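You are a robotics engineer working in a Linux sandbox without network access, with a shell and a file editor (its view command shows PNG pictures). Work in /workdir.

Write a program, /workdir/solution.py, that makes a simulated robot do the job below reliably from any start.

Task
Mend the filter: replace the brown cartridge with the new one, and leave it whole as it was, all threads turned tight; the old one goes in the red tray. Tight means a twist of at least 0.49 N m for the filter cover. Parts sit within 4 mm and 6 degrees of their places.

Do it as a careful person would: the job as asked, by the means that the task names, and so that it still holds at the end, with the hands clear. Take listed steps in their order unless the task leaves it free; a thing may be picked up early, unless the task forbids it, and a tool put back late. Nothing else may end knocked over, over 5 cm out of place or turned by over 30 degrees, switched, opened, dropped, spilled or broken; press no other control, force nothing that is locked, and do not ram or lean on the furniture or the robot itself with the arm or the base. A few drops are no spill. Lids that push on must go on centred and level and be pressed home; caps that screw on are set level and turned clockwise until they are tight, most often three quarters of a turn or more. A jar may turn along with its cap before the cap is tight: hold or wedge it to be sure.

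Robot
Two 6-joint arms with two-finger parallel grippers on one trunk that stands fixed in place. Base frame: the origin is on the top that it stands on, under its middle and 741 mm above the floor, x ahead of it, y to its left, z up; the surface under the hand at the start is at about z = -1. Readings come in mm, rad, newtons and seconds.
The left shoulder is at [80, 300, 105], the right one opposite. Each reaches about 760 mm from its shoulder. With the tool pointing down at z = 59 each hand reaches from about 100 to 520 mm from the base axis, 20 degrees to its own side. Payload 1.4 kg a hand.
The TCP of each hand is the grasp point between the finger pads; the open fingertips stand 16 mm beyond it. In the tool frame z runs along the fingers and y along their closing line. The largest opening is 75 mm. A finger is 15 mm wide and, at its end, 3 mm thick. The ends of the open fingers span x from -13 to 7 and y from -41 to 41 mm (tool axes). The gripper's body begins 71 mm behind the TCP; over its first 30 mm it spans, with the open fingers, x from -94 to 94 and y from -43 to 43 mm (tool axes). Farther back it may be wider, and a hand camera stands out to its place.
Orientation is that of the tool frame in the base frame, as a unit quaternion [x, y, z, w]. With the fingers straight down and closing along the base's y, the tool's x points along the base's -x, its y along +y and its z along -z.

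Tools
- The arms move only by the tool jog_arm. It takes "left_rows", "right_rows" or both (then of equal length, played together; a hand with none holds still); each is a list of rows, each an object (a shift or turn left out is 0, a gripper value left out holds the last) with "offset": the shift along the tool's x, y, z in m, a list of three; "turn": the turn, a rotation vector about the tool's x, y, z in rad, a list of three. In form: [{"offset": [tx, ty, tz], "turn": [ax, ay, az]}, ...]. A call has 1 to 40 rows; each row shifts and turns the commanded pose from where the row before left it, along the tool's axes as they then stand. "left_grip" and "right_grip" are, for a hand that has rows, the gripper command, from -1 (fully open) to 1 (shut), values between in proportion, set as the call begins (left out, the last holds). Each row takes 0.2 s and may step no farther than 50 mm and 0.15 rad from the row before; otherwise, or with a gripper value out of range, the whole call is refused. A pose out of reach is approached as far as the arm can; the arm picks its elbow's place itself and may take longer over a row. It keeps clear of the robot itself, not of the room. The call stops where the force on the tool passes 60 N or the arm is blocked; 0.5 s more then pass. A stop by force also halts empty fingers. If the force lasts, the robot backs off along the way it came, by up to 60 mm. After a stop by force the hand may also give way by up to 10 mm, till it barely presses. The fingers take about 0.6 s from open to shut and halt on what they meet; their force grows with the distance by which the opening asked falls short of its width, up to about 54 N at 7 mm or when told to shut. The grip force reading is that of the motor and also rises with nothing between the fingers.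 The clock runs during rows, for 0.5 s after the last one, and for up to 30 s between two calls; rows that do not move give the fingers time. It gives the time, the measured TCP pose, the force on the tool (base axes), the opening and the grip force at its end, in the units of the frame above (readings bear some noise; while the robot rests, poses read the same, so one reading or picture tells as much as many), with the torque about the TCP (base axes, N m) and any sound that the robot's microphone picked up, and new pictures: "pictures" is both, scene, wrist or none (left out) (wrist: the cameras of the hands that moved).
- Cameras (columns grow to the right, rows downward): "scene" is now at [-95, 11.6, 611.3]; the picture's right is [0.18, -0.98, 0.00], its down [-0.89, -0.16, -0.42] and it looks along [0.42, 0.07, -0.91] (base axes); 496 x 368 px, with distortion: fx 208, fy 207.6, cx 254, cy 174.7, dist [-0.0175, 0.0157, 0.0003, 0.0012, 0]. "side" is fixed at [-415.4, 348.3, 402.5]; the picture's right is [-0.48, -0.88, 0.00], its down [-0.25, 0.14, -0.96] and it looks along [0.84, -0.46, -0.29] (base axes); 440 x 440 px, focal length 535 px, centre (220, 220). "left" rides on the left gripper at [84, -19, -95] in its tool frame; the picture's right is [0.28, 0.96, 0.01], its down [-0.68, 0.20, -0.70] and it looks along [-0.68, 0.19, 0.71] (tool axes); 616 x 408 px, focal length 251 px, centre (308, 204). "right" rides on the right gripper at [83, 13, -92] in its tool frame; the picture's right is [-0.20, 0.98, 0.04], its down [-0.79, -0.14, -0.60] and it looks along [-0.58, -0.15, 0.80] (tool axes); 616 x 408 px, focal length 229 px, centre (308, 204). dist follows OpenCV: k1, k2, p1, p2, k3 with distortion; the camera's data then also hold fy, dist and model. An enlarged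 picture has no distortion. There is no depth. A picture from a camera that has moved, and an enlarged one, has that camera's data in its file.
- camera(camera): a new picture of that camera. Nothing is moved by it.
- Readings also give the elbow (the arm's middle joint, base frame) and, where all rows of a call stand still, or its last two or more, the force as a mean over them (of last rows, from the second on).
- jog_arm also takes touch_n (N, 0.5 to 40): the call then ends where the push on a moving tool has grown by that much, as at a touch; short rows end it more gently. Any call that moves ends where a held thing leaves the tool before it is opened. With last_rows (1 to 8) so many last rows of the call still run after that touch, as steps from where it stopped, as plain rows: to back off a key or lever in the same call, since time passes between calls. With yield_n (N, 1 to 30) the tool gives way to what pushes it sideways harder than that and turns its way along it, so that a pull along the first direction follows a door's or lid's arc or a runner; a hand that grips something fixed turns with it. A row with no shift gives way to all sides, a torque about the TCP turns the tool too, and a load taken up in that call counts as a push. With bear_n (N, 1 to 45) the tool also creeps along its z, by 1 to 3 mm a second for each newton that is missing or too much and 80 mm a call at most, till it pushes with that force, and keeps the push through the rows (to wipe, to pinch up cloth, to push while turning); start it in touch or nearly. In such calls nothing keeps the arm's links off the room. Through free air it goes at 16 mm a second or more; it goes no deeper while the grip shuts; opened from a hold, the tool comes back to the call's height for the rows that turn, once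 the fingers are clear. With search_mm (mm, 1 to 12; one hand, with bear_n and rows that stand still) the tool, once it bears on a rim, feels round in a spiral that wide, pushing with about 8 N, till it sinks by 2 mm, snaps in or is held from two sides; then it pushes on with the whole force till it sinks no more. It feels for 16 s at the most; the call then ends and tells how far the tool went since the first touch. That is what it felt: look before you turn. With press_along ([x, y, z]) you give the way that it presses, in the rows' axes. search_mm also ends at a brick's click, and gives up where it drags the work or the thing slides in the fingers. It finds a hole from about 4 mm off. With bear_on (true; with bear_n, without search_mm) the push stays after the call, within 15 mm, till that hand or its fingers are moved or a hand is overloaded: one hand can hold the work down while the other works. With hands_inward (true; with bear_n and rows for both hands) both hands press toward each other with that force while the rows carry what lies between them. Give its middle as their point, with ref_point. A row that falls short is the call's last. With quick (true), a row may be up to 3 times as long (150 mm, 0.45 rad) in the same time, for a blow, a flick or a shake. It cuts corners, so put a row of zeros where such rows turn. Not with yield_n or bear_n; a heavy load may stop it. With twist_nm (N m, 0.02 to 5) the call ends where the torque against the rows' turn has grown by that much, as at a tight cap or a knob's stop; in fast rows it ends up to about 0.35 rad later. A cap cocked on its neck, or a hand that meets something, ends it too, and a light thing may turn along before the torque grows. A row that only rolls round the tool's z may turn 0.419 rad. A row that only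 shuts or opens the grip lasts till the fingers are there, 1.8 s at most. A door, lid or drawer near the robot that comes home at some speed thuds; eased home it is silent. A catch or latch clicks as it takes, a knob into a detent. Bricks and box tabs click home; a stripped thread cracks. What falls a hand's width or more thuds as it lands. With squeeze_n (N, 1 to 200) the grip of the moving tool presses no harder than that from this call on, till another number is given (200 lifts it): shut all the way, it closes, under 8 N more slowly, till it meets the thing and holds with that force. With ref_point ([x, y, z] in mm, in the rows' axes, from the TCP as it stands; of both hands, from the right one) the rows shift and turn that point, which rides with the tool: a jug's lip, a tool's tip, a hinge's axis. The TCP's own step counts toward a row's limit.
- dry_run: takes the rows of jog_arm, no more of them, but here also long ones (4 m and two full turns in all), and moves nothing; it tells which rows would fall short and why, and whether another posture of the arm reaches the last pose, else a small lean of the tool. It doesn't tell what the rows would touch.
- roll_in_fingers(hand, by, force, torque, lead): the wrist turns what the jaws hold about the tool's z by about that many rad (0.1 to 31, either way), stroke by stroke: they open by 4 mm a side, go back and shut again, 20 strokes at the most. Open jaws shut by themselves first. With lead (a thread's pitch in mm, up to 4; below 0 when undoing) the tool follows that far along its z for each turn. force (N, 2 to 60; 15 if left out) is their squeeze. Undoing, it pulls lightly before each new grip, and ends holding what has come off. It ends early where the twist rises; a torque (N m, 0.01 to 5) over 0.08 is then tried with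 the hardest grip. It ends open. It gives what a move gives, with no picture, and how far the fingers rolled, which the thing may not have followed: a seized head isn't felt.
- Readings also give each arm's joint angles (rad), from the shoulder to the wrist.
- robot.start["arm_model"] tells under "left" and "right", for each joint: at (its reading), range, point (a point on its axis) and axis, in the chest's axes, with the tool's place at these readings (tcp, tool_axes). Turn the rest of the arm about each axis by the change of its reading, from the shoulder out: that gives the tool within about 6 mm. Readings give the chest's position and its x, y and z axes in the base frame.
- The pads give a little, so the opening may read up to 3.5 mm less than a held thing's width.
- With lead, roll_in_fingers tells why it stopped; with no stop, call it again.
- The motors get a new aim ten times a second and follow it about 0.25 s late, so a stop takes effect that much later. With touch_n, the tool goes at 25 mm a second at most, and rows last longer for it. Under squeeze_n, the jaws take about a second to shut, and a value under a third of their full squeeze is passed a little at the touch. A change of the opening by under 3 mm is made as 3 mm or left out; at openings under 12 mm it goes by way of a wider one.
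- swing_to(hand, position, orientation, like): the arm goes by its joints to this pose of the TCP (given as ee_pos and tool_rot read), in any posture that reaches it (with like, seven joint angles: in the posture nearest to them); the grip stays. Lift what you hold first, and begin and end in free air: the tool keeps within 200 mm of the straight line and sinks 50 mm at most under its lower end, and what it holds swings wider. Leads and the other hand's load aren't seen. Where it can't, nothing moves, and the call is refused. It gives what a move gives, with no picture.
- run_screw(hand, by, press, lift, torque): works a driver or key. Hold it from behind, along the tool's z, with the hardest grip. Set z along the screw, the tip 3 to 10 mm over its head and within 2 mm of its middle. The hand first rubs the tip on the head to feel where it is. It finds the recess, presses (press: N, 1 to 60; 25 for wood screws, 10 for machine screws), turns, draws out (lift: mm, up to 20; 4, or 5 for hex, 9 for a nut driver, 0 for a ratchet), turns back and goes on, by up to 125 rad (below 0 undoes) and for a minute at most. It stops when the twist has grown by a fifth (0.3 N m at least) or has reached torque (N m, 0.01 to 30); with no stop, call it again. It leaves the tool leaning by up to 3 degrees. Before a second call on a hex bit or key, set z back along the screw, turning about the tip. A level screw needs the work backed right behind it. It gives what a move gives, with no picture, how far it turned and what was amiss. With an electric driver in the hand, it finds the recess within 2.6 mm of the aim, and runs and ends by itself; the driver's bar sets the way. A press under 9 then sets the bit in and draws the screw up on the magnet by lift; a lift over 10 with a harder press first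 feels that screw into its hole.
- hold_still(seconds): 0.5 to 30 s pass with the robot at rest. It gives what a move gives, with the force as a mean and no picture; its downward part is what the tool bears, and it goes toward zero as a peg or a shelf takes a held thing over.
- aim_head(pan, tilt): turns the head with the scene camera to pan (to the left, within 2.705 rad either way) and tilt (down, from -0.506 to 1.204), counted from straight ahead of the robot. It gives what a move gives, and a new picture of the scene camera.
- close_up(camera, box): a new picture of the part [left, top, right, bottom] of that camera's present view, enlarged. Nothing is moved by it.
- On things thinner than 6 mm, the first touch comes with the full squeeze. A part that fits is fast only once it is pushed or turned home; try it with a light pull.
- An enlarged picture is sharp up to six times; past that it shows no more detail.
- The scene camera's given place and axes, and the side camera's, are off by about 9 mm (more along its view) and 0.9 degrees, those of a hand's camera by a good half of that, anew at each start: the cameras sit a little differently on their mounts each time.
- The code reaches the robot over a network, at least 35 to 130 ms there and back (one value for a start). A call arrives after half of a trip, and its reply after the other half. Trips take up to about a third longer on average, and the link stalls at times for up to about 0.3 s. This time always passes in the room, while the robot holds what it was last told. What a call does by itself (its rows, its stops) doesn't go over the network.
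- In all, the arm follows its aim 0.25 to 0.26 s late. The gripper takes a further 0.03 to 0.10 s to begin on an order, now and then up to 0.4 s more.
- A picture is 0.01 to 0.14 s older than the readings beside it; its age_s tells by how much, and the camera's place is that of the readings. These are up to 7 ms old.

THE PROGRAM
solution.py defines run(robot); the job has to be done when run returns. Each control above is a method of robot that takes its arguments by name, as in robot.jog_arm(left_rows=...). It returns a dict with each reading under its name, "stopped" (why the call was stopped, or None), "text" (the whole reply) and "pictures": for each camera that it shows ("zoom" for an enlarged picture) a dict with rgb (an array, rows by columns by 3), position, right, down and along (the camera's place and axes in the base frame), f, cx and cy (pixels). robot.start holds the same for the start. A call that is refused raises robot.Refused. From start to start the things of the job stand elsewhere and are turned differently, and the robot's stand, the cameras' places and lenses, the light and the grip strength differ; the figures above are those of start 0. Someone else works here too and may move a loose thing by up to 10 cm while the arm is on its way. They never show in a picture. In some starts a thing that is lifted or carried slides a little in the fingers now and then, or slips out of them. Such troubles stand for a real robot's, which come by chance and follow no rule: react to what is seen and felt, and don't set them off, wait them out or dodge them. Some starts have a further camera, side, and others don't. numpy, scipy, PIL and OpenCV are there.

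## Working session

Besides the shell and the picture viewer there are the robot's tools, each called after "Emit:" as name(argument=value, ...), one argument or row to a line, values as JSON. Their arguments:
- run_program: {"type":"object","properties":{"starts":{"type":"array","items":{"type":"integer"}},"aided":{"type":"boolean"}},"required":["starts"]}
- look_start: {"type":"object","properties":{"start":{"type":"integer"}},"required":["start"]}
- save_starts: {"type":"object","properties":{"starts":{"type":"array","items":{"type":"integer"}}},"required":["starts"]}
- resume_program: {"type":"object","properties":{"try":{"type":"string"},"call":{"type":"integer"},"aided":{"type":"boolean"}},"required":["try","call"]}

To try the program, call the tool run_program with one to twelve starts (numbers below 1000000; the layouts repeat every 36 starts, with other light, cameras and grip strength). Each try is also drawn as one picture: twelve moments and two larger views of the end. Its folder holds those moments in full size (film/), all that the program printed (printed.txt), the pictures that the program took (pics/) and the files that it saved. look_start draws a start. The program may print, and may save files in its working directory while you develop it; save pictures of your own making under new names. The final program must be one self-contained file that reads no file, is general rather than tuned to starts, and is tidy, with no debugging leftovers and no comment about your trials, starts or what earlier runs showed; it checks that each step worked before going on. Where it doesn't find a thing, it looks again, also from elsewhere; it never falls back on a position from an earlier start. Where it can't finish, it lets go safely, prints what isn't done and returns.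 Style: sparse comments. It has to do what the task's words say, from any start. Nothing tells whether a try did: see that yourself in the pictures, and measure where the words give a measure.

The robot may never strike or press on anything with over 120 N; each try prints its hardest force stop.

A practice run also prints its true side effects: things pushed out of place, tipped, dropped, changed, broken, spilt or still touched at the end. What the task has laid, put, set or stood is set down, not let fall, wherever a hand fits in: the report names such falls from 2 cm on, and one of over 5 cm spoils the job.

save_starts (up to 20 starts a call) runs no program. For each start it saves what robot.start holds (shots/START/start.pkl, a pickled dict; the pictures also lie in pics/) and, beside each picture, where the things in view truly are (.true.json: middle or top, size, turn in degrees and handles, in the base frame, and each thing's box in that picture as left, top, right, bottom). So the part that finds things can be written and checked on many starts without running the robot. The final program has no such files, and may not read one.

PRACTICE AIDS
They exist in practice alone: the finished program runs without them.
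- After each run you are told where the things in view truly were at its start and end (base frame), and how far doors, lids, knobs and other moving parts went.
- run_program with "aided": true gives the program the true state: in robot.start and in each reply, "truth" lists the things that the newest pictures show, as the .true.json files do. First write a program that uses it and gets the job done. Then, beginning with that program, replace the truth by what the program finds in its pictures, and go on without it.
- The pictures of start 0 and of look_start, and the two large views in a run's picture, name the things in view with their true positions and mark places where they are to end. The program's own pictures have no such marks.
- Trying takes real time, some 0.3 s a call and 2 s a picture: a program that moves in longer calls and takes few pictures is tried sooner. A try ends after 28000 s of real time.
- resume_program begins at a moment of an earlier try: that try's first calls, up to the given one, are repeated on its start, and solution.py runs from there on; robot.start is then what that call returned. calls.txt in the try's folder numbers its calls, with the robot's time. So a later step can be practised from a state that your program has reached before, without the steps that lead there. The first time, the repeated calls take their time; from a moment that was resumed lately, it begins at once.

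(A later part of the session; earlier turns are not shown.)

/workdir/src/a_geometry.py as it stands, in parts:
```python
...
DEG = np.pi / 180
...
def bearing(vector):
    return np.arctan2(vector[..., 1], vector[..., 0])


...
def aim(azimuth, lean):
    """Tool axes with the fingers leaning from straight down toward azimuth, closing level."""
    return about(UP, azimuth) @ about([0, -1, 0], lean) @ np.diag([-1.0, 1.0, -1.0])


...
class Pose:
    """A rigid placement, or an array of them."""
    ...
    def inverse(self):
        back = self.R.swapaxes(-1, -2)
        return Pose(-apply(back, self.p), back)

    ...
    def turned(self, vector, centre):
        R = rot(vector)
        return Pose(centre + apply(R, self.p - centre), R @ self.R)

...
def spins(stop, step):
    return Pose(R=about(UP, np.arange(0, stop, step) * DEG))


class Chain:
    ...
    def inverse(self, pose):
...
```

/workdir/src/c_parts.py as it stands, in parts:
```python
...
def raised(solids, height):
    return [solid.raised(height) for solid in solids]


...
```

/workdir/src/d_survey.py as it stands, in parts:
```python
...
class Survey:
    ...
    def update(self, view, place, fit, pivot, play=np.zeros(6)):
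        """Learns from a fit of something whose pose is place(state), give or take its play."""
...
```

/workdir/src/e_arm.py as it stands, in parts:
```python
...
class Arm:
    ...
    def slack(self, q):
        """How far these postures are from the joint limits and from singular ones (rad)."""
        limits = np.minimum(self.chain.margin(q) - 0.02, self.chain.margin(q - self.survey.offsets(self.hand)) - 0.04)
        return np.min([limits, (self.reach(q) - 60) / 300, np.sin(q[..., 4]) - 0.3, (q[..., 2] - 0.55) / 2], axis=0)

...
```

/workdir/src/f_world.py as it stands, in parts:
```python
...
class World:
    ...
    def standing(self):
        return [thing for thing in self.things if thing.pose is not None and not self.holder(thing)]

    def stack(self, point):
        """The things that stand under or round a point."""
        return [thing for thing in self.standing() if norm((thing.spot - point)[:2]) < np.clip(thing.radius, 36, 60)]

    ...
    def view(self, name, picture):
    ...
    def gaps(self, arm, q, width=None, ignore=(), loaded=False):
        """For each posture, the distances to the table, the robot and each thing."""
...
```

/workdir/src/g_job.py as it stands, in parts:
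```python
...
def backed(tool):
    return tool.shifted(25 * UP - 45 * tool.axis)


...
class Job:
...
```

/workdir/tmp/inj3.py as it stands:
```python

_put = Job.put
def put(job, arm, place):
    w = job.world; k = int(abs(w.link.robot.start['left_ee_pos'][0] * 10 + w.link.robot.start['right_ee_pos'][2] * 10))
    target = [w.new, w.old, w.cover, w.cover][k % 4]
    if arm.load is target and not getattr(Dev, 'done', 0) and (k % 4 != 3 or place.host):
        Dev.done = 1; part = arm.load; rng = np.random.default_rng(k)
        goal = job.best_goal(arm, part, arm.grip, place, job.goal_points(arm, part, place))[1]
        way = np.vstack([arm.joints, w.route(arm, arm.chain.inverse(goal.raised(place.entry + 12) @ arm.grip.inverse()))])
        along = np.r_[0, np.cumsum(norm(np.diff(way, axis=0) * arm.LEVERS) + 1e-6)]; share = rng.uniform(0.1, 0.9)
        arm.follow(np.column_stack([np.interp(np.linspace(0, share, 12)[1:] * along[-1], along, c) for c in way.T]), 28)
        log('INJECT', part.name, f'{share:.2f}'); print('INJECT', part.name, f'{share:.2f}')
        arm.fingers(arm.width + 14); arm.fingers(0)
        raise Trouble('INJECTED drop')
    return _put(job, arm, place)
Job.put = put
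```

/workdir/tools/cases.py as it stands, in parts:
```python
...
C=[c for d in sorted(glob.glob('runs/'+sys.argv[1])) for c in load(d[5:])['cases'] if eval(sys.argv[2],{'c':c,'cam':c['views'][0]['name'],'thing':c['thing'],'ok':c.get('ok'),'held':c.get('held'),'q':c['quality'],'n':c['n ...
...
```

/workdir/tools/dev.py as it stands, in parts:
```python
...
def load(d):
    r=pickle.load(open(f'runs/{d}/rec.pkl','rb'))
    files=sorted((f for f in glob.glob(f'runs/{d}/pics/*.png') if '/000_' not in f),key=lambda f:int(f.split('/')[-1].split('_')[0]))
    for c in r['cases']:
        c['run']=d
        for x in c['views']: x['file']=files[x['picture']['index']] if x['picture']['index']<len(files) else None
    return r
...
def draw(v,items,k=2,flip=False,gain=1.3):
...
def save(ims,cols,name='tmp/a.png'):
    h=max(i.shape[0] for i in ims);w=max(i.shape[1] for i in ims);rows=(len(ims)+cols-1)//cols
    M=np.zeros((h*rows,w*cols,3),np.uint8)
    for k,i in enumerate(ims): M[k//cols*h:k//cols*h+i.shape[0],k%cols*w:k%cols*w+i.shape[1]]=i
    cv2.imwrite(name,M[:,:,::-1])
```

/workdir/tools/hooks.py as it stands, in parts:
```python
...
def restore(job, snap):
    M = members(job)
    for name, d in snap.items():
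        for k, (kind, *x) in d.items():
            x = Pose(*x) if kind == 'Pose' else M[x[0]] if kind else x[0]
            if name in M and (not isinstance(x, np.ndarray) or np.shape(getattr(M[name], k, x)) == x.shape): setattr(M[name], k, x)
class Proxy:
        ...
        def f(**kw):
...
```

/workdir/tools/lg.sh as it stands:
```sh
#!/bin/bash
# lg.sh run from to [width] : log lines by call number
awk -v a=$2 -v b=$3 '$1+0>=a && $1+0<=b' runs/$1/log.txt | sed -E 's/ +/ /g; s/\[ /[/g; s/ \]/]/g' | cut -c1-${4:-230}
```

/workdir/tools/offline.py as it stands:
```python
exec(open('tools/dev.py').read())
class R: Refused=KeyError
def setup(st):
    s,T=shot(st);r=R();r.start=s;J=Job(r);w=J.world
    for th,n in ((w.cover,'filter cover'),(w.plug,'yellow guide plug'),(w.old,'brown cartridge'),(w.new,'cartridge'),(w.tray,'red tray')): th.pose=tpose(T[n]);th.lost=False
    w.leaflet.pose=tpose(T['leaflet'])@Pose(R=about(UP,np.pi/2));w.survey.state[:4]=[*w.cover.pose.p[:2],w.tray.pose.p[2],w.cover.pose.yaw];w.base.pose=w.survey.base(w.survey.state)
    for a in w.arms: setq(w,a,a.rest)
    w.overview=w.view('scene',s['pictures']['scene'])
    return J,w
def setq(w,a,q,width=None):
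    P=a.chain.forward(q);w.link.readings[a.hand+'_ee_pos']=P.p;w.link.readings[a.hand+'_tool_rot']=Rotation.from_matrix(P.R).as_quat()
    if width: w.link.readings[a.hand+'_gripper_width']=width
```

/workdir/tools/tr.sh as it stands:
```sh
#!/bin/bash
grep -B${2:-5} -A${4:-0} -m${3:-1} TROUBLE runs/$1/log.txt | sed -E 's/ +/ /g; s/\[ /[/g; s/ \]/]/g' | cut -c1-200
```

Emit:
run_program(
  starts=[181,182,183,184,185,186,187,188,189,190,191,192],
  aided=true,
)

```text
start 181: the program ran to its end; ended at 1019 s after 629 calls; force stops 0; side effects: none; picture: runs/035_start181/film.png
truly, at the start (base frame, mm): cartridge middle [175.0, -46.0, 60.0], turned -39.0 degrees; yellow guide plug middle [334.0, 109.0, 146.0], turned -88.0 degrees; filter cover middle [334.0, 109.0, 109.0], turned -88.0 degrees; brown cartridge middle [334.0, 109.0, 80.0], turned -88.0 degrees; scrap top [252.0, 315.0, 1.0], turned -109.0 degrees; red tray middle [252.0, 315.0, 15.0], turned -109.0 degrees; leaflet middle [628.0, 240.0, 130.0], turned -90.0 degrees
truly, at the end (base frame, mm): cartridge middle [333.0, 110.0, 80.0], turned -69.0 degrees; yellow guide plug middle [333.0, 110.0, 146.0], turned -75.0 degrees; filter cover middle [334.0, 109.0, 109.0], turned -29.0 degrees; brown cartridge middle [253.0, 314.0, 64.0], turned -30.0 degrees; scrap top [252.0, 315.0, 1.0], turned -109.0 degrees; red tray middle [252.0, 315.0, 15.0], turned -109.0 degrees; leaflet middle [628.0, 240.0, 130.0], turned -90.0 degrees
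INJECT new cartridge 0.81
Mishap: INJECTED drop.
The filter is mended.

start 182: the program ran to its end; ended at 967 s after 613 calls; force stops 0; side effects: none; picture: runs/035_start182/film.png
truly, at the start (base frame, mm): cartridge middle [376.0, -240.0, 56.0], turned 38.0 degrees; yellow guide plug middle [353.0, 6.0, 142.0], turned -86.0 degrees; filter cover middle [353.0, 6.0, 105.0], turned -86.0 degrees; brown cartridge middle [353.0, 6.0, 76.0], turned -86.0 degrees; scrap top [397.0, 287.0, -3.0], turned -113.0 degrees; red tray middle [397.0, 287.0, 11.0], turned -113.0 degrees; leaflet middle [582.0, -39.0, 126.0], turned -90.0 degrees
truly, at the end (base frame, mm): cartridge middle [355.0, 6.0, 76.0], turned 68.0 degrees; yellow guide plug middle [354.0, 5.0, 142.0], turned -90.0 degrees; filter cover middle [353.0, 6.0, 105.0], turned -31.0 degrees; brown cartridge middle [399.0, 289.0, 60.0], turned 20.0 degrees; scrap top [399.0, 292.0, -3.0], turned -115.0 degrees; red tray middle [399.0, 292.0, 11.0], turned -115.0 degrees; leaflet middle [582.0, -39.0, 126.0], turned -90.0 degrees
INJECT old cartridge 0.13
Mishap: INJECTED drop.
The filter is mended.

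start 183: the program ran to its end; ended at 1006 s after 627 calls; force stops 0; side effects: none; picture: runs/035_start183/film.png
truly, at the start (base frame, mm): cartridge middle [253.0, -282.0, 55.0], turned -140.0 degrees; yellow guide plug middle [285.0, -56.0, 141.0], turned -99.0 degrees; filter cover middle [285.0, -56.0, 104.0], turned -99.0 degrees; brown cartridge middle [285.0, -56.0, 75.0], turned -99.0 degrees; scrap top [287.0, 156.0, -3.0], turned -66.0 degrees; red tray middle [287.0, 156.0, 10.0], turned -66.0 degrees; leaflet middle [498.0, -104.0, 125.0], turned -103.0 degrees
truly, at the end (base frame, mm): cartridge middle [287.0, -56.0, 75.0], turned -15.0 degrees; yellow guide plug middle [286.0, -56.0, 141.0], turned -179.0 degrees; filter cover middle [285.0, -56.0, 104.0], turned -45.0 degrees; brown cartridge middle [291.0, 159.0, 59.0], turned -90.0 degrees; scrap top [287.0, 156.0, -3.0], turned -66.0 degrees; red tray middle [287.0, 156.0, 10.0], turned -66.0 degrees; leaflet middle [498.0, -104.0, 125.0], turned -103.0 degrees
INJECT new cartridge 0.79
Mishap: INJECTED drop.
The filter is mended.

start 184: the program ran to its end; ended at 618 s after 444 calls; force stops 0; side effects: none; picture: runs/035_start184/film.png
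truly, at the start (base frame, mm): cartridge middle [312.0, -192.0, 58.0], turned 48.0 degrees; yellow guide plug middle [348.0, -48.0, 144.0], turned -98.0 degrees; filter cover middle [348.0, -48.0, 107.0], turned -98.0 degrees; brown cartridge middle [348.0, -48.0, 78.0], turned -98.0 degrees; scrap top [199.0, 157.0, 0.0], turned -115.0 degrees; leaflet middle [537.0, -109.0, 128.0], turned -94.0 degrees; red tray middle [199.0, 157.0, 13.0], turned -115.0 degrees
truly, at the end (base frame, mm): cartridge middle [349.0, -49.0, 78.0], turned 77.0 degrees; yellow guide plug middle [62.0, 44.0, 9.0], turned -67.0 degrees; filter cover middle [374.0, 295.0, 77.0], turned 180.0 degrees; brown cartridge middle [199.0, 160.0, 62.0], turned 79.0 degrees; scrap top [199.0, 157.0, 0.0], turned -115.0 degrees; red tray middle [199.0, 157.0, 13.0], turned -115.0 degrees; leaflet middle [537.0, -109.0, 128.0], turned -94.0 degrees
INJECT old cartridge 0.50
Mishap: INJECTED drop.
Mishap: no hand can get at the guide plug.
Mishap: no hand can get at the guide plug.
Mishap: no hand can get at the guide plug.
Mishap: no hand can get at the guide plug.
Mishap: no hand can get at the guide plug.
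Mishap: no hand can get at the guide plug.
Not done: the guide plug is not on the new cartridge; the cover is not screwed on tight.

start 185: the program ran to its end; ended at 995 s after 580 calls; force stops 0; side effects: none; picture: runs/035_start185/film.png
truly, at the start (base frame, mm): cartridge middle [233.0, -190.0, 58.0], turned -19.0 degrees; yellow guide plug middle [284.0, -46.0, 144.0], turned -93.0 degrees; filter cover middle [284.0, -46.0, 107.0], turned -93.0 degrees; brown cartridge middle [284.0, -46.0, 78.0], turned -93.0 degrees; scrap top [258.0, 225.0, -1.0], turned -85.0 degrees; red tray middle [258.0, 225.0, 13.0], turned -85.0 degrees; leaflet middle [509.0, -119.0, 128.0], turned -79.0 degrees
truly, at the end (base frame, mm): cartridge middle [285.0, -46.0, 78.0], turned -4.0 degrees; yellow guide plug middle [286.0, -46.0, 144.0], turned -91.0 degrees; filter cover middle [284.0, -46.0, 107.0], turned -63.0 degrees; brown cartridge middle [258.0, 219.0, 62.0], turned -57.0 degrees; red tray middle [258.0, 225.0, 13.0], turned -85.0 degrees; leaflet middle [509.0, -119.0, 128.0], turned -79.0 degrees
INJECT old cartridge 0.15
Mishap: INJECTED drop.
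The filter is mended.

start 186: the program ran to its end; ended at 558 s after 375 calls; force stops 0; side effects: wr cartridge old was dropped, not set down; picture: runs/035_start186/film.png
truly, at the start (base frame, mm): cartridge middle [360.0, -263.0, 56.0], turned 161.0 degrees; yellow guide plug middle [311.0, -122.0, 142.0], turned -101.0 degrees; filter cover middle [311.0, -122.0, 105.0], turned -101.0 degrees; brown cartridge middle [311.0, -122.0, 76.0], turned -101.0 degrees; scrap top [341.0, 101.0, -3.0], turned -130.0 degrees; leaflet middle [589.0, -201.0, 126.0], turned -105.0 degrees; red tray middle [341.0, 101.0, 11.0], turned -130.0 degrees
truly, at the end (base frame, mm): cartridge middle [360.0, -263.0, 56.0], turned 161.0 degrees; yellow guide plug middle [328.0, -404.0, 7.0], turned -151.0 degrees; filter cover middle [167.0, -4.0, 74.0], turned 104.0 degrees; brown cartridge middle [273.0, 10.0, 21.0], turned 53.0 degrees; scrap top [342.0, 102.0, -3.0], turned -130.0 degrees; red tray middle [342.0, 102.0, 11.0], turned -130.0 degrees; leaflet middle [589.0, -201.0, 126.0], turned -105.0 degrees
INJECT old cartridge 0.30
Mishap: INJECTED drop.
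Mishap: no hand can get at the old cartridge.
Mishap: no hand can get at the old cartridge.
Mishap: no hand can get at the old cartridge.
Mishap: no hand can get at the old cartridge.
Mishap: no hand can get at the old cartridge.
Not done: the old cartridge is not in the red tray; the new cartridge is not in the filter; the guide plug is not on the new cartridge; the cover is not screwed on tight.

start 187: the program ran to its end; ended at 683 s after 488 calls; force stops 0; side effects: none; picture: runs/035_start187/film.png
truly, at the start (base frame, mm): cartridge middle [162.0, -99.0, 59.0], turned -9.0 degrees; yellow guide plug middle [346.0, -65.0, 145.0], turned -96.0 degrees; filter cover middle [346.0, -65.0, 107.0], turned -96.0 degrees; brown cartridge middle [346.0, -65.0, 79.0], turned -96.0 degrees; scrap top [231.0, 166.0, 0.0], turned -101.0 degrees; red tray middle [231.0, 166.0, 14.0], turned -101.0 degrees; leaflet middle [605.0, -31.0, 129.0], turned -91.0 degrees
truly, at the end (base frame, mm): cartridge middle [348.0, -65.0, 79.0], turned 36.0 degrees; yellow guide plug middle [348.0, -65.0, 145.0], turned -90.0 degrees; filter cover middle [439.0, 199.0, 41.0], turned -120.0 degrees; brown cartridge middle [221.0, 161.0, 63.0], turned -75.0 degrees; scrap top [224.0, 168.0, 0.0], turned -105.0 degrees; red tray middle [224.0, 168.0, 14.0], turned -105.0 degrees; leaflet middle [610.0, -33.0, 129.0], turned -92.0 degrees
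INJECT cover 0.64
Mishap: INJECTED drop.
Mishap: the cover is not where it was.
Mishap: the cover is not where it was.
Mishap: no hand can get at the cover.
Mishap: no hand can get at the cover.
Mishap: no hand can get at the cover.
Mishap: no hand can get at the cover.
Mishap: no hand can get at the cover.
Mishap: no hand can get at the cover.
Not done: the cover is not screwed on tight.

start 188: the program ran to its end; ended at 640 s after 460 calls; force stops 0; side effects: none; picture: runs/035_start188/film.png
truly, at the start (base frame, mm): cartridge middle [140.0, -164.0, 53.0], turned -89.0 degrees; yellow guide plug middle [338.0, 7.0, 139.0], turned -90.0 degrees; filter cover middle [338.0, 7.0, 102.0], turned -90.0 degrees; brown cartridge middle [338.0, 7.0, 73.0], turned -90.0 degrees; scrap top [355.0, 210.0, -6.0], turned -91.0 degrees; red tray middle [355.0, 210.0, 8.0], turned -91.0 degrees; leaflet middle [606.0, -70.0, 123.0], turned -105.0 degrees
truly, at the end (base frame, mm): cartridge middle [339.0, 7.0, 73.0], turned -44.0 degrees; yellow guide plug middle [339.0, 7.0, 139.0], turned -90.0 degrees; filter cover middle [344.0, 506.0, 35.0], turned 179.0 degrees; brown cartridge middle [358.0, 204.0, 57.0], turned -60.0 degrees; scrap top [355.0, 210.0, -6.0], turned -91.0 degrees; red tray middle [355.0, 210.0, 8.0], turned -91.0 degrees; leaflet middle [606.0, -70.0, 123.0], turned -105.0 degrees
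INJECT cover 0.30
Mishap: INJECTED drop.
Mishap: the cover is not where it was.
Mishap: the cover is not where it was.
Mishap: no hand can get at the cover.
Mishap: no hand can get at the cover.
Mishap: no hand can get at the cover.
Not done: the cover is not screwed on tight.

start 189: the program ran to its end; ended at 1039 s after 618 calls; force stops 0; side effects: none; picture: runs/035_start189/film.png
truly, at the start (base frame, mm): cartridge middle [380.0, -217.0, 59.0], turned -157.0 degrees; yellow guide plug middle [369.0, -95.0, 145.0], turned -86.0 degrees; filter cover middle [369.0, -95.0, 107.0], turned -86.0 degrees; brown cartridge middle [369.0, -95.0, 79.0], turned -86.0 degrees; scrap top [289.0, 185.0, 0.0], turned -71.0 degrees; red tray middle [289.0, 185.0, 14.0], turned -71.0 degrees; leaflet middle [550.0, -60.0, 129.0], turned -85.0 degrees
truly, at the end (base frame, mm): cartridge middle [369.0, -97.0, 79.0], turned -121.0 degrees; yellow guide plug middle [369.0, -95.0, 145.0], turned -90.0 degrees; filter cover middle [369.0, -95.0, 107.0], turned -47.0 degrees; brown cartridge middle [294.0, 183.0, 63.0], turned -46.0 degrees; scrap top [289.0, 185.0, 0.0], turned -71.0 degrees; red tray middle [289.0, 185.0, 14.0], turned -71.0 degrees; leaflet middle [550.0, -60.0, 129.0], turned -85.0 degrees
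INJECT new cartridge 0.87
Mishap: INJECTED drop.
Mishap: the cover is not turned as it seemed.
The filter is mended.

start 190: the program ran to its end; ended at 662 s after 483 calls; force stops 0; side effects: wr filter cover is still touched; picture: runs/035_start190/film.png
truly, at the start (base frame, mm): cartridge middle [234.0, -201.0, 55.0], turned 98.0 degrees; yellow guide plug middle [339.0, -43.0, 141.0], turned -99.0 degrees; filter cover middle [339.0, -43.0, 104.0], turned -99.0 degrees; brown cartridge middle [339.0, -43.0, 75.0], turned -99.0 degrees; scrap top [345.0, 238.0, -3.0], turned -97.0 degrees; red tray middle [345.0, 238.0, 10.0], turned -97.0 degrees; leaflet middle [590.0, -169.0, 125.0], turned -116.0 degrees
truly, at the end (base frame, mm): cartridge middle [340.0, -43.0, 75.0], turned 112.0 degrees; yellow guide plug middle [338.0, -44.0, 143.0], turned -105.0 degrees; filter cover middle [109.0, -43.0, 48.0], turned 67.0 degrees; brown cartridge middle [355.0, 233.0, 59.0], turned -39.0 degrees; scrap top [345.0, 238.0, -3.0], turned -97.0 degrees; red tray middle [345.0, 238.0, 10.0], turned -97.0 degrees; leaflet middle [590.0, -169.0, 125.0], turned -116.0 degrees
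Mishap: the guide plug is not where it was.
INJECT cover 0.71
Mishap: INJECTED drop.
Mishap: no hand can get at the cover.
Mishap: no hand can get at the cover.
Mishap: no hand can get at the cover.
Mishap: no hand can get at the cover.
Mishap: no hand can get at the cover.
Not done: the cover is not screwed on tight.

start 191: the program ran to its end; ended at 639 s after 452 calls; force stops 0; side effects: none; picture: runs/035_start191/film.png
truly, at the start (base frame, mm): cartridge middle [238.0, -348.0, 62.0], turned 139.0 degrees; yellow guide plug middle [383.0, -165.0, 148.0], turned -81.0 degrees; filter cover middle [383.0, -165.0, 111.0], turned -81.0 degrees; brown cartridge middle [383.0, -165.0, 82.0], turned -81.0 degrees; scrap top [213.0, 103.0, 3.0], turned -73.0 degrees; leaflet middle [556.0, -89.0, 132.0], turned -83.0 degrees; red tray middle [213.0, 103.0, 17.0], turned -73.0 degrees
truly, at the end (base frame, mm): cartridge middle [384.0, -164.0, 82.0], turned -160.0 degrees; yellow guide plug middle [385.0, -163.0, 148.0], turned -90.0 degrees; filter cover middle [282.0, -311.0, 44.0], turned 70.0 degrees; brown cartridge middle [216.0, 104.0, 66.0], turned -30.0 degrees; scrap top [213.0, 103.0, 3.0], turned -73.0 degrees; red tray middle [213.0, 103.0, 17.0], turned -73.0 degrees; leaflet middle [556.0, -89.0, 132.0], turned -83.0 degrees
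INJECT cover 0.43
Mishap: INJECTED drop.
Mishap: no hand can get at the cover.
Mishap: no hand can get at the cover.
Mishap: no hand can get at the cover.
Mishap: no hand can get at the cover.
Mishap: no hand can get at the cover.
Not done: the cover is not screwed on tight.

start 192: the program ran to its end; ended at 932 s after 591 calls; force stops 0; side effects: none; picture: runs/035_start192/film.png
truly, at the start (base frame, mm): cartridge middle [371.0, -236.0, 58.0], turned 153.0 degrees; yellow guide plug middle [324.0, -34.0, 144.0], turned -100.0 degrees; filter cover middle [324.0, -34.0, 107.0], turned -100.0 degrees; brown cartridge middle [324.0, -34.0, 78.0], turned -100.0 degrees; scrap top [227.0, 180.0, 0.0], turned -59.0 degrees; leaflet middle [556.0, -132.0, 128.0], turned -99.0 degrees; red tray middle [227.0, 180.0, 13.0], turned -59.0 degrees
truly, at the end (base frame, mm): cartridge middle [324.0, -35.0, 78.0], turned -60.0 degrees; yellow guide plug middle [324.0, -36.0, 144.0], turned -106.0 degrees; filter cover middle [324.0, -34.0, 107.0], turned -46.0 degrees; brown cartridge middle [230.0, 185.0, 62.0], turned -76.0 degrees; scrap top [227.0, 180.0, 0.0], turned -59.0 degrees; red tray middle [227.0, 180.0, 13.0], turned -59.0 degrees; leaflet middle [556.0, -132.0, 128.0], turned -99.0 degrees
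INJECT new cartridge 0.17
Mishap: INJECTED drop.
The filter is mended.
```

```bash
cd /workdir && cat > tmp/q1.py <<'E'
exec(open('tools/offline.py').read())
exec(open('tools/hooks.py').read().split('class Proxy')[0])
def state(run,n=None):
    r=load(run);s=r['start']
    for pic in s['pictures'].values(): pic['rgb']=np.full(pic['shape'],128,np.uint8)
    rr=R();rr.start=s;J=Job(rr);w=J.world;n=n or max(r['snaps']);restore(J,r['snaps'][n]);w.variety=0
    for c in r['calls'][:n-min(r['snaps'])]: w.link.readings.update(c[2])
    for a in w.arms: a.faults=0
    files=sorted((f for f in glob.glob(f'runs/{run}/pics/*.png') if '/000_' not in f),key=lambda f:int(f.split('/')[-1].split('_')[0]))
    p=[c[2]['pictures']['scene'] for c in r['calls'][:n] if 'scene' in c[2]['pictures']][-1]
    w.overview=w.view('scene',{**p,'rgb':cv2.imread(files[p['index']])[:,:,::-1]})
    return J,w
if __name__=='__main__' and 'show' in sys.argv:
    ims=[]
    for run in sys.argv[2:]:
        J,w=state(run);ims.append(draw(w.overview,[(t.solids,t.pose) for t in w.things if t.solids],1.3,gain=1.1)[40:440,60:600])
    save(ims,3)
E
python3 tmp/q1.py show 035_start{184,186,187,188,190,191}
```

```text
(no output)
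```

View /workdir/tmp/a.png

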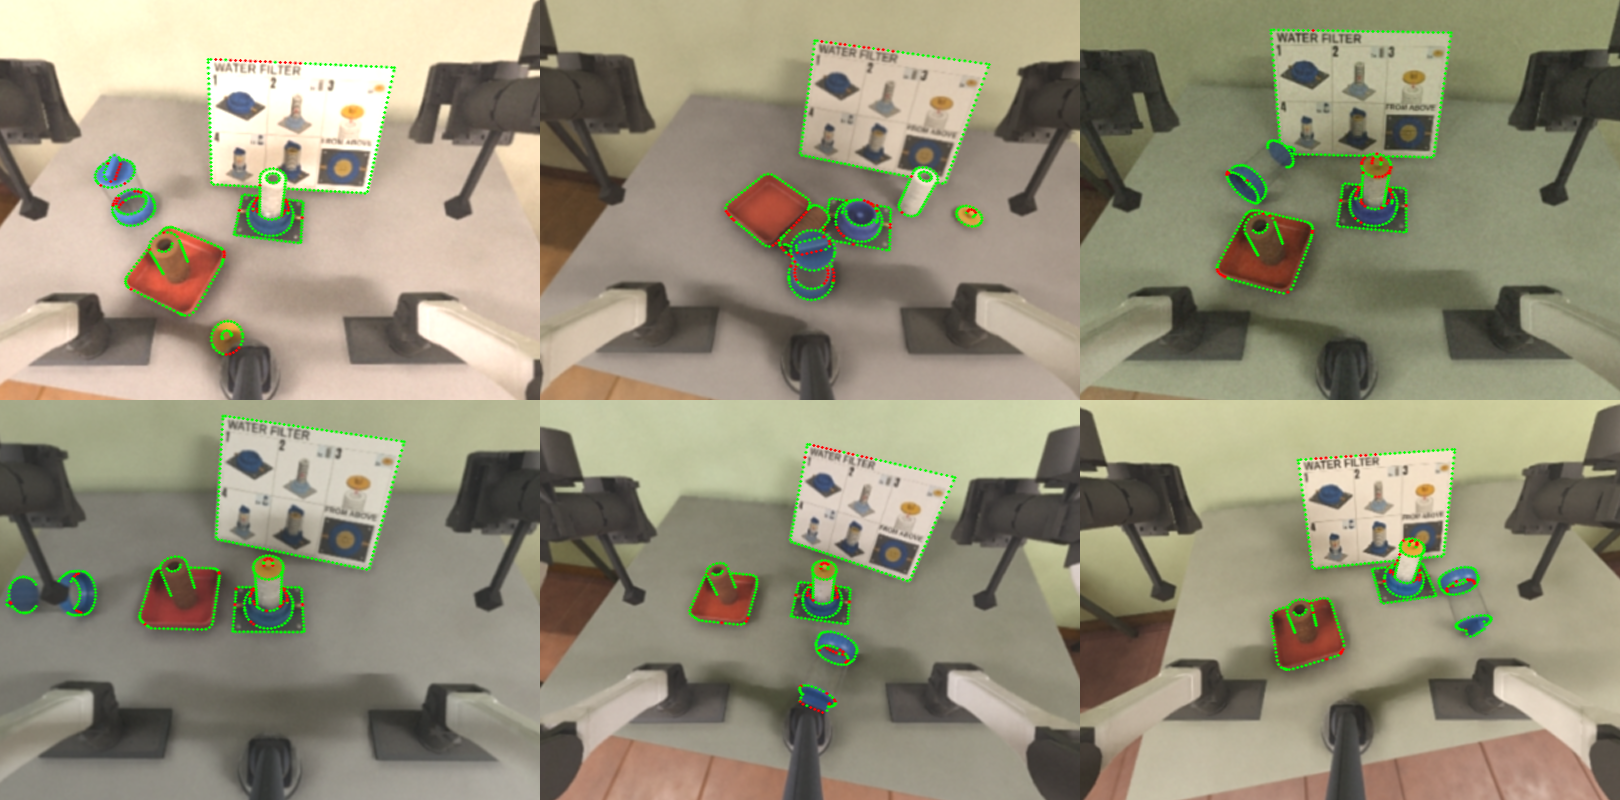

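```bash
cd /workdir && cat > tmp/q2.py <<'E'
exec(open('tmp/q1.py').read())
for run,name in (('184','plug'),('186','old'),('187','cover'),('188','cover'),('190','cover'),('191','cover')):
    J,w=state('035_start'+run);part=getattr(w,name);P=part.pose
    print(run,name,part.centre,'tilt %.0f bearing %.0f xz %.2f bottom %.0f'%(P.tilt/DEG,bearing(P.axis)/DEG,P.R[2,0],part.bottom-w.table))
    sides=Pose([s.p for s,_ in part.sides],[s.R for s,_ in part.sides])
    ig=w.stack(part.spot);names=['table','arm','self']+[t.name for t in w.standing() if t not in ig]
    sets={'regular':(sides,part.holds)}
    if name!='plug':
        r=40 if name=='cover' else 27.5
        sets['rough']=(spins(360,15),[end@Pose(np.array([-(0.38*r+16),0,0]),aim(0.,90*DEG)).turned([0,l*DEG,0],np.array([-0.38*r,0,0])).raised(z) for end in (Pose(part.middle),Pose(part.middle,np.diag([1,-1,-1]))) for l in (-30,0,30) for z in (-25,0,25)])
    for k,(sd,H) in sets.items():
      for arm in w.arms:
        best=(-99,);n=0
        for h in H:
            T=P@sd@h;q=arm.chain.inverse(T);qb=arm.chain.inverse(backed(T));ok=(arm.slack(q)>0)&(arm.slack(qb)>0)
            if ok.any():
                g=np.minimum(w.gaps(arm,q[ok],50 if name=='plug' else 75,ig),w.gaps(arm,qb[ok],75,ig));i=g.min(1).argmax();n+=(g.min(1)>4).sum();best=max(best,(round(g[i].min()),names[g[i].argmin()],round(180-h.tilt/DEG)))
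        print('   ',k,arm.hand,n,best)
E
python3 tmp/q2.py; tools/tr.sh 035_start187 3 2 | tail -4 | cut -c1-180;  tools/tr.sh 035_start188 3 2 | tail -4| cut -c1-180; tools/tr.sh 035_start190 4 1 | cut -c1-180; tools/tr.sh 035_start189 4 2 | tail -5 | cut -c1-180
```

```text
184 plug [61.9 43.7  8.5] tilt 1 bearing -174 xz 0.02 bottom -0
    regular left 0 (-16, 'red tray', 45)
    regular right 0 (-10, 'mast', 45)
186 old [276.9  14.   19.4] tilt 88 bearing 145 xz -1.00 bottom -4
    regular left 0 (-15, 'red tray', 92)
    regular right 0 (-7, 'filter', 75)
    rough left 0 (2, 'red tray', 90)
    rough right 1 (7, 'red tray', 120)
187 cover [435.9 194.   42.9] tilt 94 bearing -33 xz -0.35 bottom -0
    regular left 0 (-99,)
    regular right 0 (-20, 'leaflet', 78)
    rough left 22 (51, 'red tray', 120)
    rough right 27 (33, 'table', 90)
188 cover [343.6 511.5  33.5] tilt 94 bearing 90 xz 0.09 bottom -2
    regular left 0 (-99,)
    regular right 0 (-99,)
    rough left 48 (56, 'table', 120)
    rough right 0 (-99,)
190 cover [122.  -41.9  46.7] tilt 86 bearing 158 xz 0.04 bottom -1
    regular left 0 (-62, 'mast', 90)
    regular right 0 (-62, 'mast', 90)
    rough left 11 (35, 'table', 90)
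    rough right 32 (58, 'guide plug', 120)
191 cover [ 286.4 -309.7   43.4] tilt 94 bearing -176 xz -0.99 bottom -1
    regular left 0 (-24, 'table', 90)
    regular right 0 (-44, 'table', 60)
    rough left 3 (11, 'guide plug', 90)
    rough right 26 (45, 'table', 90)
 208 405 grasp left cover
 209 410 fingers> l 75 -> 74.8 force 0.1 at[300.2 299.9 300.4] 
 210 416 follow> l[189 -13 207] az-46 ln87 e[-1.0 -1.5 2.4]0.4 F[1 0 1] Tz-0.07 w75 
 211 416 TROUBLE the cover is not where it was
 397 578 take cover
 397 578 grasp right cover
 398 587 follow> r[188 -31 202] az42 ln81 e[-0.6 -1.0 -0.5]0.3 F[0 -1 3] Tz0.06 w48 
 399 587 TROUBLE the cover is not where it was
 346 545 take guide plug
 346 545 grasp right guide plug
 347 549 !! MOVED yellow guide plug [318 -381 6] -> [280 -425 6] tilt 0
 347 549 follow> r[308 -364 85] az-29 ln36 e[-1.2 -0.2 -1.5]0.4 F[1 -0 3] Tz0.14 w48 
 348 549 TROUBLE the guide plug is not where it was
 580 997 follow> l[300 303 300] az1 ln55 e[-0.2 2.6 0.4]0.6 F[1 -0 4] Tz-0.1 w0 
 580 997 grasp right cover
 581 1001 follow> r[369 -137 234] az83 ln50 e[-1.3 -1.5 -2.5]1.8 F[-6 -1 -6] Tz-0.05 w48 
 582 1001 match> cover right ok q0.96 L302 d[-0.3 0.2 0.5][0.2 -0.0 49.8] at[375.8 -94.3 105.4] y132 t0.2 T[369 -95 107] y-47 t0 
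 582 1001 TROUBLE the cover is not turned as it seemed
```

```bash
cd /workdir && tools/lg.sh 035_start187 192 211 175 | grep -av "leaflet\|tray"| head -24; echo; tools/lg.sh 035_start189 566 590 150 | head -44
```

```text
 192 393 follow> l[336 -64 340] az-51 ln55 e[-0.6 -0.7 2.0]0.4 F[-4 5 -8] Tz0.06 w15 B[341 -70 262] T[344 -69 263] y129 t1 
 192 393 carry cover
 193 398 follow> l[388 244 289] az-3 ln55 e[-0.8 -0.4 -2.0]0.4 F[3 -1 2] Tz-0.1 w15 B[395 243 211] T[394 247 215] y177 t0 
 193 398 INJECT cover 0.64
 194 399 TEXT ['heard: thud']
 194 399 fingers> l 29 -> 29.4 force 0.1 at[390.9 244.6 294.4] 
 195 400 fingers> l 0 -> 0.0 force 36.4 at[391.0 245.1 294.4] 
 195 400 TROUBLE INJECTED drop
 195 400 withdraw right
 196 402 withdraw left
 198 405 follow> l[301 300 301] az0 ln55 e[0.5 0.1 0.7]0.5 F[1 -2 3] Tz0.11 w0 
 198 405 review 
 204 405 match> cover scene NO q0.21 L190 d[-15.2 0.2 -0.4][-0.2 0.4 -0.0] at[325.7 -68.4 117.6] y-51 t0.4 T[439 199 41] y-120 t94 
 205 405 match> cover scene ok q0.75 L390 d[-15.6 12.7 4.4][-75.2 3.5 113.3] at[268.9 -56.0 118.0] y-137 t34.6 T[439 199 41] y-120 t94 
 207 405 match> new cartridge scene ok q0.93 L490 d[-0.8 4.0 -0.1][0.0 -0.0 0.0] at[155.5 -98.9 59.3] y0 t0.6 T[162 -99 59] y-9 t0 
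 208 405 carry cover
 208 405 take cover
 208 405 grasp left cover
 209 410 fingers> l 75 -> 74.8 force 0.1 at[300.2 299.9 300.4] 
 210 416 follow> l[189 -13 207] az-46 ln87 e[-1.0 -1.5 2.4]0.4 F[1 0 1] Tz-0.07 w75 
 211 416 TROUBLE the cover is not where it was
 211 416 withdraw left

 566 960 fingers> r 48 -> 47.9 force 0.0 at[369.8 -95.3 184.1] 
 567 962 follow> r[336 -91 240] az-9 ln49 e[-0.3 -1.0 1.9]0.1 F[-1 -5 -6] Tz0.1 w48 
 568 966 follow> r[299 -300 300] az0 ln55 e[-0.5 -0.4 -0.5]0.4 F[1 3 4] Tz-0.08 w48 
 568 966 grasp left cover
 569 971 follow> l[332 -89 237] az-9 ln55 e[0.1 -0.9 3.0]0.7 F[-1 8 -6] Tz-0.07 w48 
 570 971 match> cover left ok q0.70 L286 d[-0.3 0.1 0.4][0.0 0.2 1.0] at[375.8 -94.4 106.1] y172 t0.2 T[369 -95 108] y-9 t0 
 571 973 follow> l[369 -93 198] az-8 ln55 e[0.2 0.7 0.3]0.2 F[0 -1 3] Tz0.1 w48 
 572 975 follow> l[369 -95 182] az-8 ln55 e[0.7 -1.3 -1.0]0.4 F[4 -8 3] Tz0.11 w48 
 573 976 fingers> l 0 -> 15.6 force 53.2 at[369.1 -93.6 181.8] 
 574 983 follow> l[373 -87 185] az-94 ln53 e[-4.1 0.9 4.2]15.4 F[-11 -6 0] Tz3.14 w38 
 574 983 turn> -90 -> -78.4 T[369 -95 107] y-47 t0 
 574 983 snug left
 575 985 TEXT ['stopped in row 5 (left hand): the held thing left the tool; the commanded pose is now the measured one']
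 575 985 follow> l[380 -86 200] az-94 ln54 e[6.9 0.5 14.7]2.3 F[-0 -0 1] Tz0.0 w0 
 577 987 follow> l[375 -91 199] az-96 ln55 e[1.9 -5.0 13.5]2.9 F[-6 5 -1] Tz0.11 w0 
 577 987 snug> False 
 578 989 follow> l[375 -91 199] az-104 ln55 e[-0.4 0.6 0.1]0.2 F[-10 5 -4] Tz0.09 w0 
 578 989 turn> -8 -> -7.9 T[369 -95 107] y-47 t0 
 579 992 follow> l[375 -90 234] az-105 ln55 e[-0.3 0.8 0.2]0.3 F[-10 4 -6] Tz0.04 w0 
 580 997 follow> l[300 303 300] az1 ln55 e[-0.2 2.6 0.4]0.6 F[1 -0 4] Tz-0.1 w0 
 580 997 grasp right cover
 581 1001 follow> r[369 -137 234] az83 ln50 e[-1.3 -1.5 -2.5]1.8 F[-6 -1 -6] Tz-0.05 w48 
 582 1001 match> cover right ok q0.96 L302 d[-0.3 0.2 0.5][0.2 -0.0 49.8] at[375.8 -94.3 105.4] y132 t0.2 T[369 -95 107] y-47 t0 
 582 1001 TROUBLE the cover is not turned as it seemed
 582 1001 withdraw left
 583 1003 withdraw right
 585 1009 follow> r[296 -301 301] az-1 ln54 e[-3.4 -0.7 0.5]1.2 F[1 0 4] Tz0.04 w48 
 585 1009 review 
 587 1009 match> leaflet scene ok q0.99 L1386 d[-0.0 0.1 -0.0][0.0 0.0 0.0] at[556.9 -57.5 128.1] y5 t0.3 T[550 -60 129] y-85 t0 
 589 1009 match> red tray scene ok q0.91 L548 d[0.1 0.0 -0.2][0.0 -0.0 -0.0] at[294.8 186.3 10.3] y19 t0.3 T[289 185 14] y-71 t0 
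```

```bash
cd /workdir && cat > tmp/t2.py <<'E'
import pickle,glob,numpy as np
for d in sorted(glob.glob('runs/0[123]*_start*')):
    if int(d[5:8]) not in (17,23,24,30,35): continue
    r=pickle.load(open(d+'/rec.pkl','rb'));C=r['calls']
    k=[i for i,c in enumerate(C) if c[1].get('twist_nm')==0.6]
    if len(k)<6: continue
    h=lambda c:'left' if 'left_rows' in c[1] else 'right'
    i=max(k,key=lambda i:C[i][2][h(C[i])+'_torque'][2]);H=h(C[i])
    after=[c[2][H+'_torque'][2] for c in C[i+1:i+26] if c[0]=='jog_arm']
    print(d[5:].replace('_start',':'),H[0],C[i][1][H+'_rows'],(C[i][2]['stopped'] or '-')[15:17],C[i][2][H+'_torque'][2],'w%.0f'%C[i][2][H+'_gripper_width'],'max',max(after),'false',sum(bool(C[j][2]['stopped']) for j in k if j<i),end=' | ')
E
python3 tmp/t2.py; python3 tools/cases.py '035_start18[78]' "thing=='cover' and cam=='scene' and ok and c['length']<600" 3 | cut -c1-200; grep -a "match> cover scene ok" runs/02[6-9]*/log.txt | sed -E 's/ +/ /g' | cut -c1-150 | head -8
```

```text
017:0 r 27  0.21 w16 max 0.07 false 0 | 017:37 l 29  0.24 w16 max 0.1 false 5 | 017:39 l 27 16 0.74 w17 max 1.27 false 0 | 017:42 l 27  0.19 w16 max 1.18 false 0 | 017:45 l 28 19 1.54 w28 max 1.7 false 0 | 017:48 r 26  0.21 w16 max 0.16 false 0 | 017:49 l 27 14 0.2 w16 max 1.25 false 0 | 017:51 l 26 17 0.47 w17 max 1.66 false 2 | 017:55 r 28  0.13 w60 max 0.13 false 0 | 023:47 r 23  0.22 w60 max 0.19 false 0 | 023:73 l 28 17 0.44 w17 max 1.52 false 8 | 023:74 r 27  0.21 w16 max 0.14 false 0 | 023:76 l 11  0.21 w16 max 0.16 false 0 | 023:77 l 27  0.19 w16 max 0.13 false 0 | 023:79 l 26  0.18 w16 max 1.16 false 0 | 023:80 l 26  0.18 w16 max 0.13 false 0 | 023:82 l 7  0.16 w16 max 0.18 false 2 | 023:88 l 26 15 0.24 w17 max 1.52 false 3 | 023:89 l 21  0.19 w16 max 0.1 false 1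 | 023:90 r 27  0.32 w15 max 0.14 false 0 | 024:110 l 26 13 0.3 w16 max 1.21 false 0 | 024:111 r 28  0.21 w16 max 0.08 false 0 | 024:112 r 27  0.27 w16 max 0.18 false 2 | 024:113 l 27  3.47 w35 max 1.65 false 0 | 024:114 l 26  4.45 w37 max 1.58 false 0 | 024:121 r 40  0.21 w16 max 0.2 false 0 | 024:127 r 29  0.18 w60 max 0.18 false 0 | 024:83 l 6  0.19 w16 max 0.15 false 0 | 030:144 l 26  0.15 w16 max 0.13 false 0 | 030:145 l 27 16 0.43 w17 max 1.97 false 0 | 030:146 l 26 14 0.53 w17 max 1.27 false 1 | 030:147 l 27 17 0.55 w17 max 1.24 false 0 | 030:148 l 26 12 0.33 w16 max 1.36 false 0 | 030:149 l 27  0.2 w16 max 0.14 false 0 | 030:150 l 26  0.18 w16 max 1.35 false 1 | 030:151 l 26 15 0.34 w17 max 1.62 false 0 | 030:152 l 27  0.21 w16 max 0.21 false 7 | 030:153 l 15  0.21 w16 max 0.21 false 3 | 030:154 l 26  5.43 w39 max 1.41 false 0 | 035:181 l 27  0.16 w16 max 0.07 false 1 | 035:182 r 27  0.17 w16 max 0.14 false 0 | 035:183 l 27 17 0.43 w17 max 1.47 false 2 | 035:185 l 27 18 0.4 w16 max 1.25 false 0 | 035:189 l 29  3.14 w38 max 0.11 false 0 | 035:192 r 26  0.17 w16 max 0.1 false 2 | ('cover', 'scene', False) 4 old [0.72 0.72 0.73] new [0.72 0.72 0.73 0.75] shift [0. 0.]
runs/026_start108/log.txt: 201 385 match> cover scene ok q0.73 L616 d[-3.8 -2.6 0.9][2.8 2.0 5.9] at[306.5 25.3 116.2] y131 t28.2 T[302 27 116] y133 t
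runs/026_start108/log.txt: 262 467 match> cover scene ok q0.89 L960 d[1.6 0.8 0.6][-0.6 -0.6 -1.6] at[391.9 341.6 78.4] y-166 t0.1 T[383 342 80] y-165
runs/026_start108/log.txt: 304 514 match> cover scene ok q0.88 L948 d[-0.3 -0.3 0.5][-0.0 -0.1 0.0] at[391.6 341.3 79.0] y-166 t0.1 T[383 342 80] y-16
runs/027_start120/log.txt: 200 384 match> cover scene ok q0.93 L628 d[-1.8 5.6 -5.7][9.7 -9.9 40.6] at[366.2 -50.5 108.9] y122 t18.5 T[360 -49 111] y1
runs/027_start120/log.txt: 251 456 match> cover scene ok q0.91 L980 d[1.0 -3.7 0.5][-0.7 -0.6 -0.3] at[381.5 339.4 73.9] y-166 t0.1 T[373 339 77] y-16
runs/027_start120/log.txt: 290 504 match> cover scene ok q0.92 L994 d[0.7 -0.4 0.4][-0.0 -0.1 0.0] at[381.3 338.6 74.6] y-165 t0.1 T[373 339 77] y-165
runs/028_start117/log.txt: 331 524 match> cover scene ok q0.87 L720 d[0.1 -0.2 -0.3][-0.0 -0.0 0.0] at[154.9 -6.7 76.1] y-95 t0.4 T[149 -6 77] y85 t0 
runs/029_start108/log.txt: 201 385 match> cover scene ok q0.73 L616 d[-3.8 -2.6 0.9][2.8 2.0 5.9] at[306.5 25.3 116.2] y131 t28.2 T[302 27 116] y133 t
```

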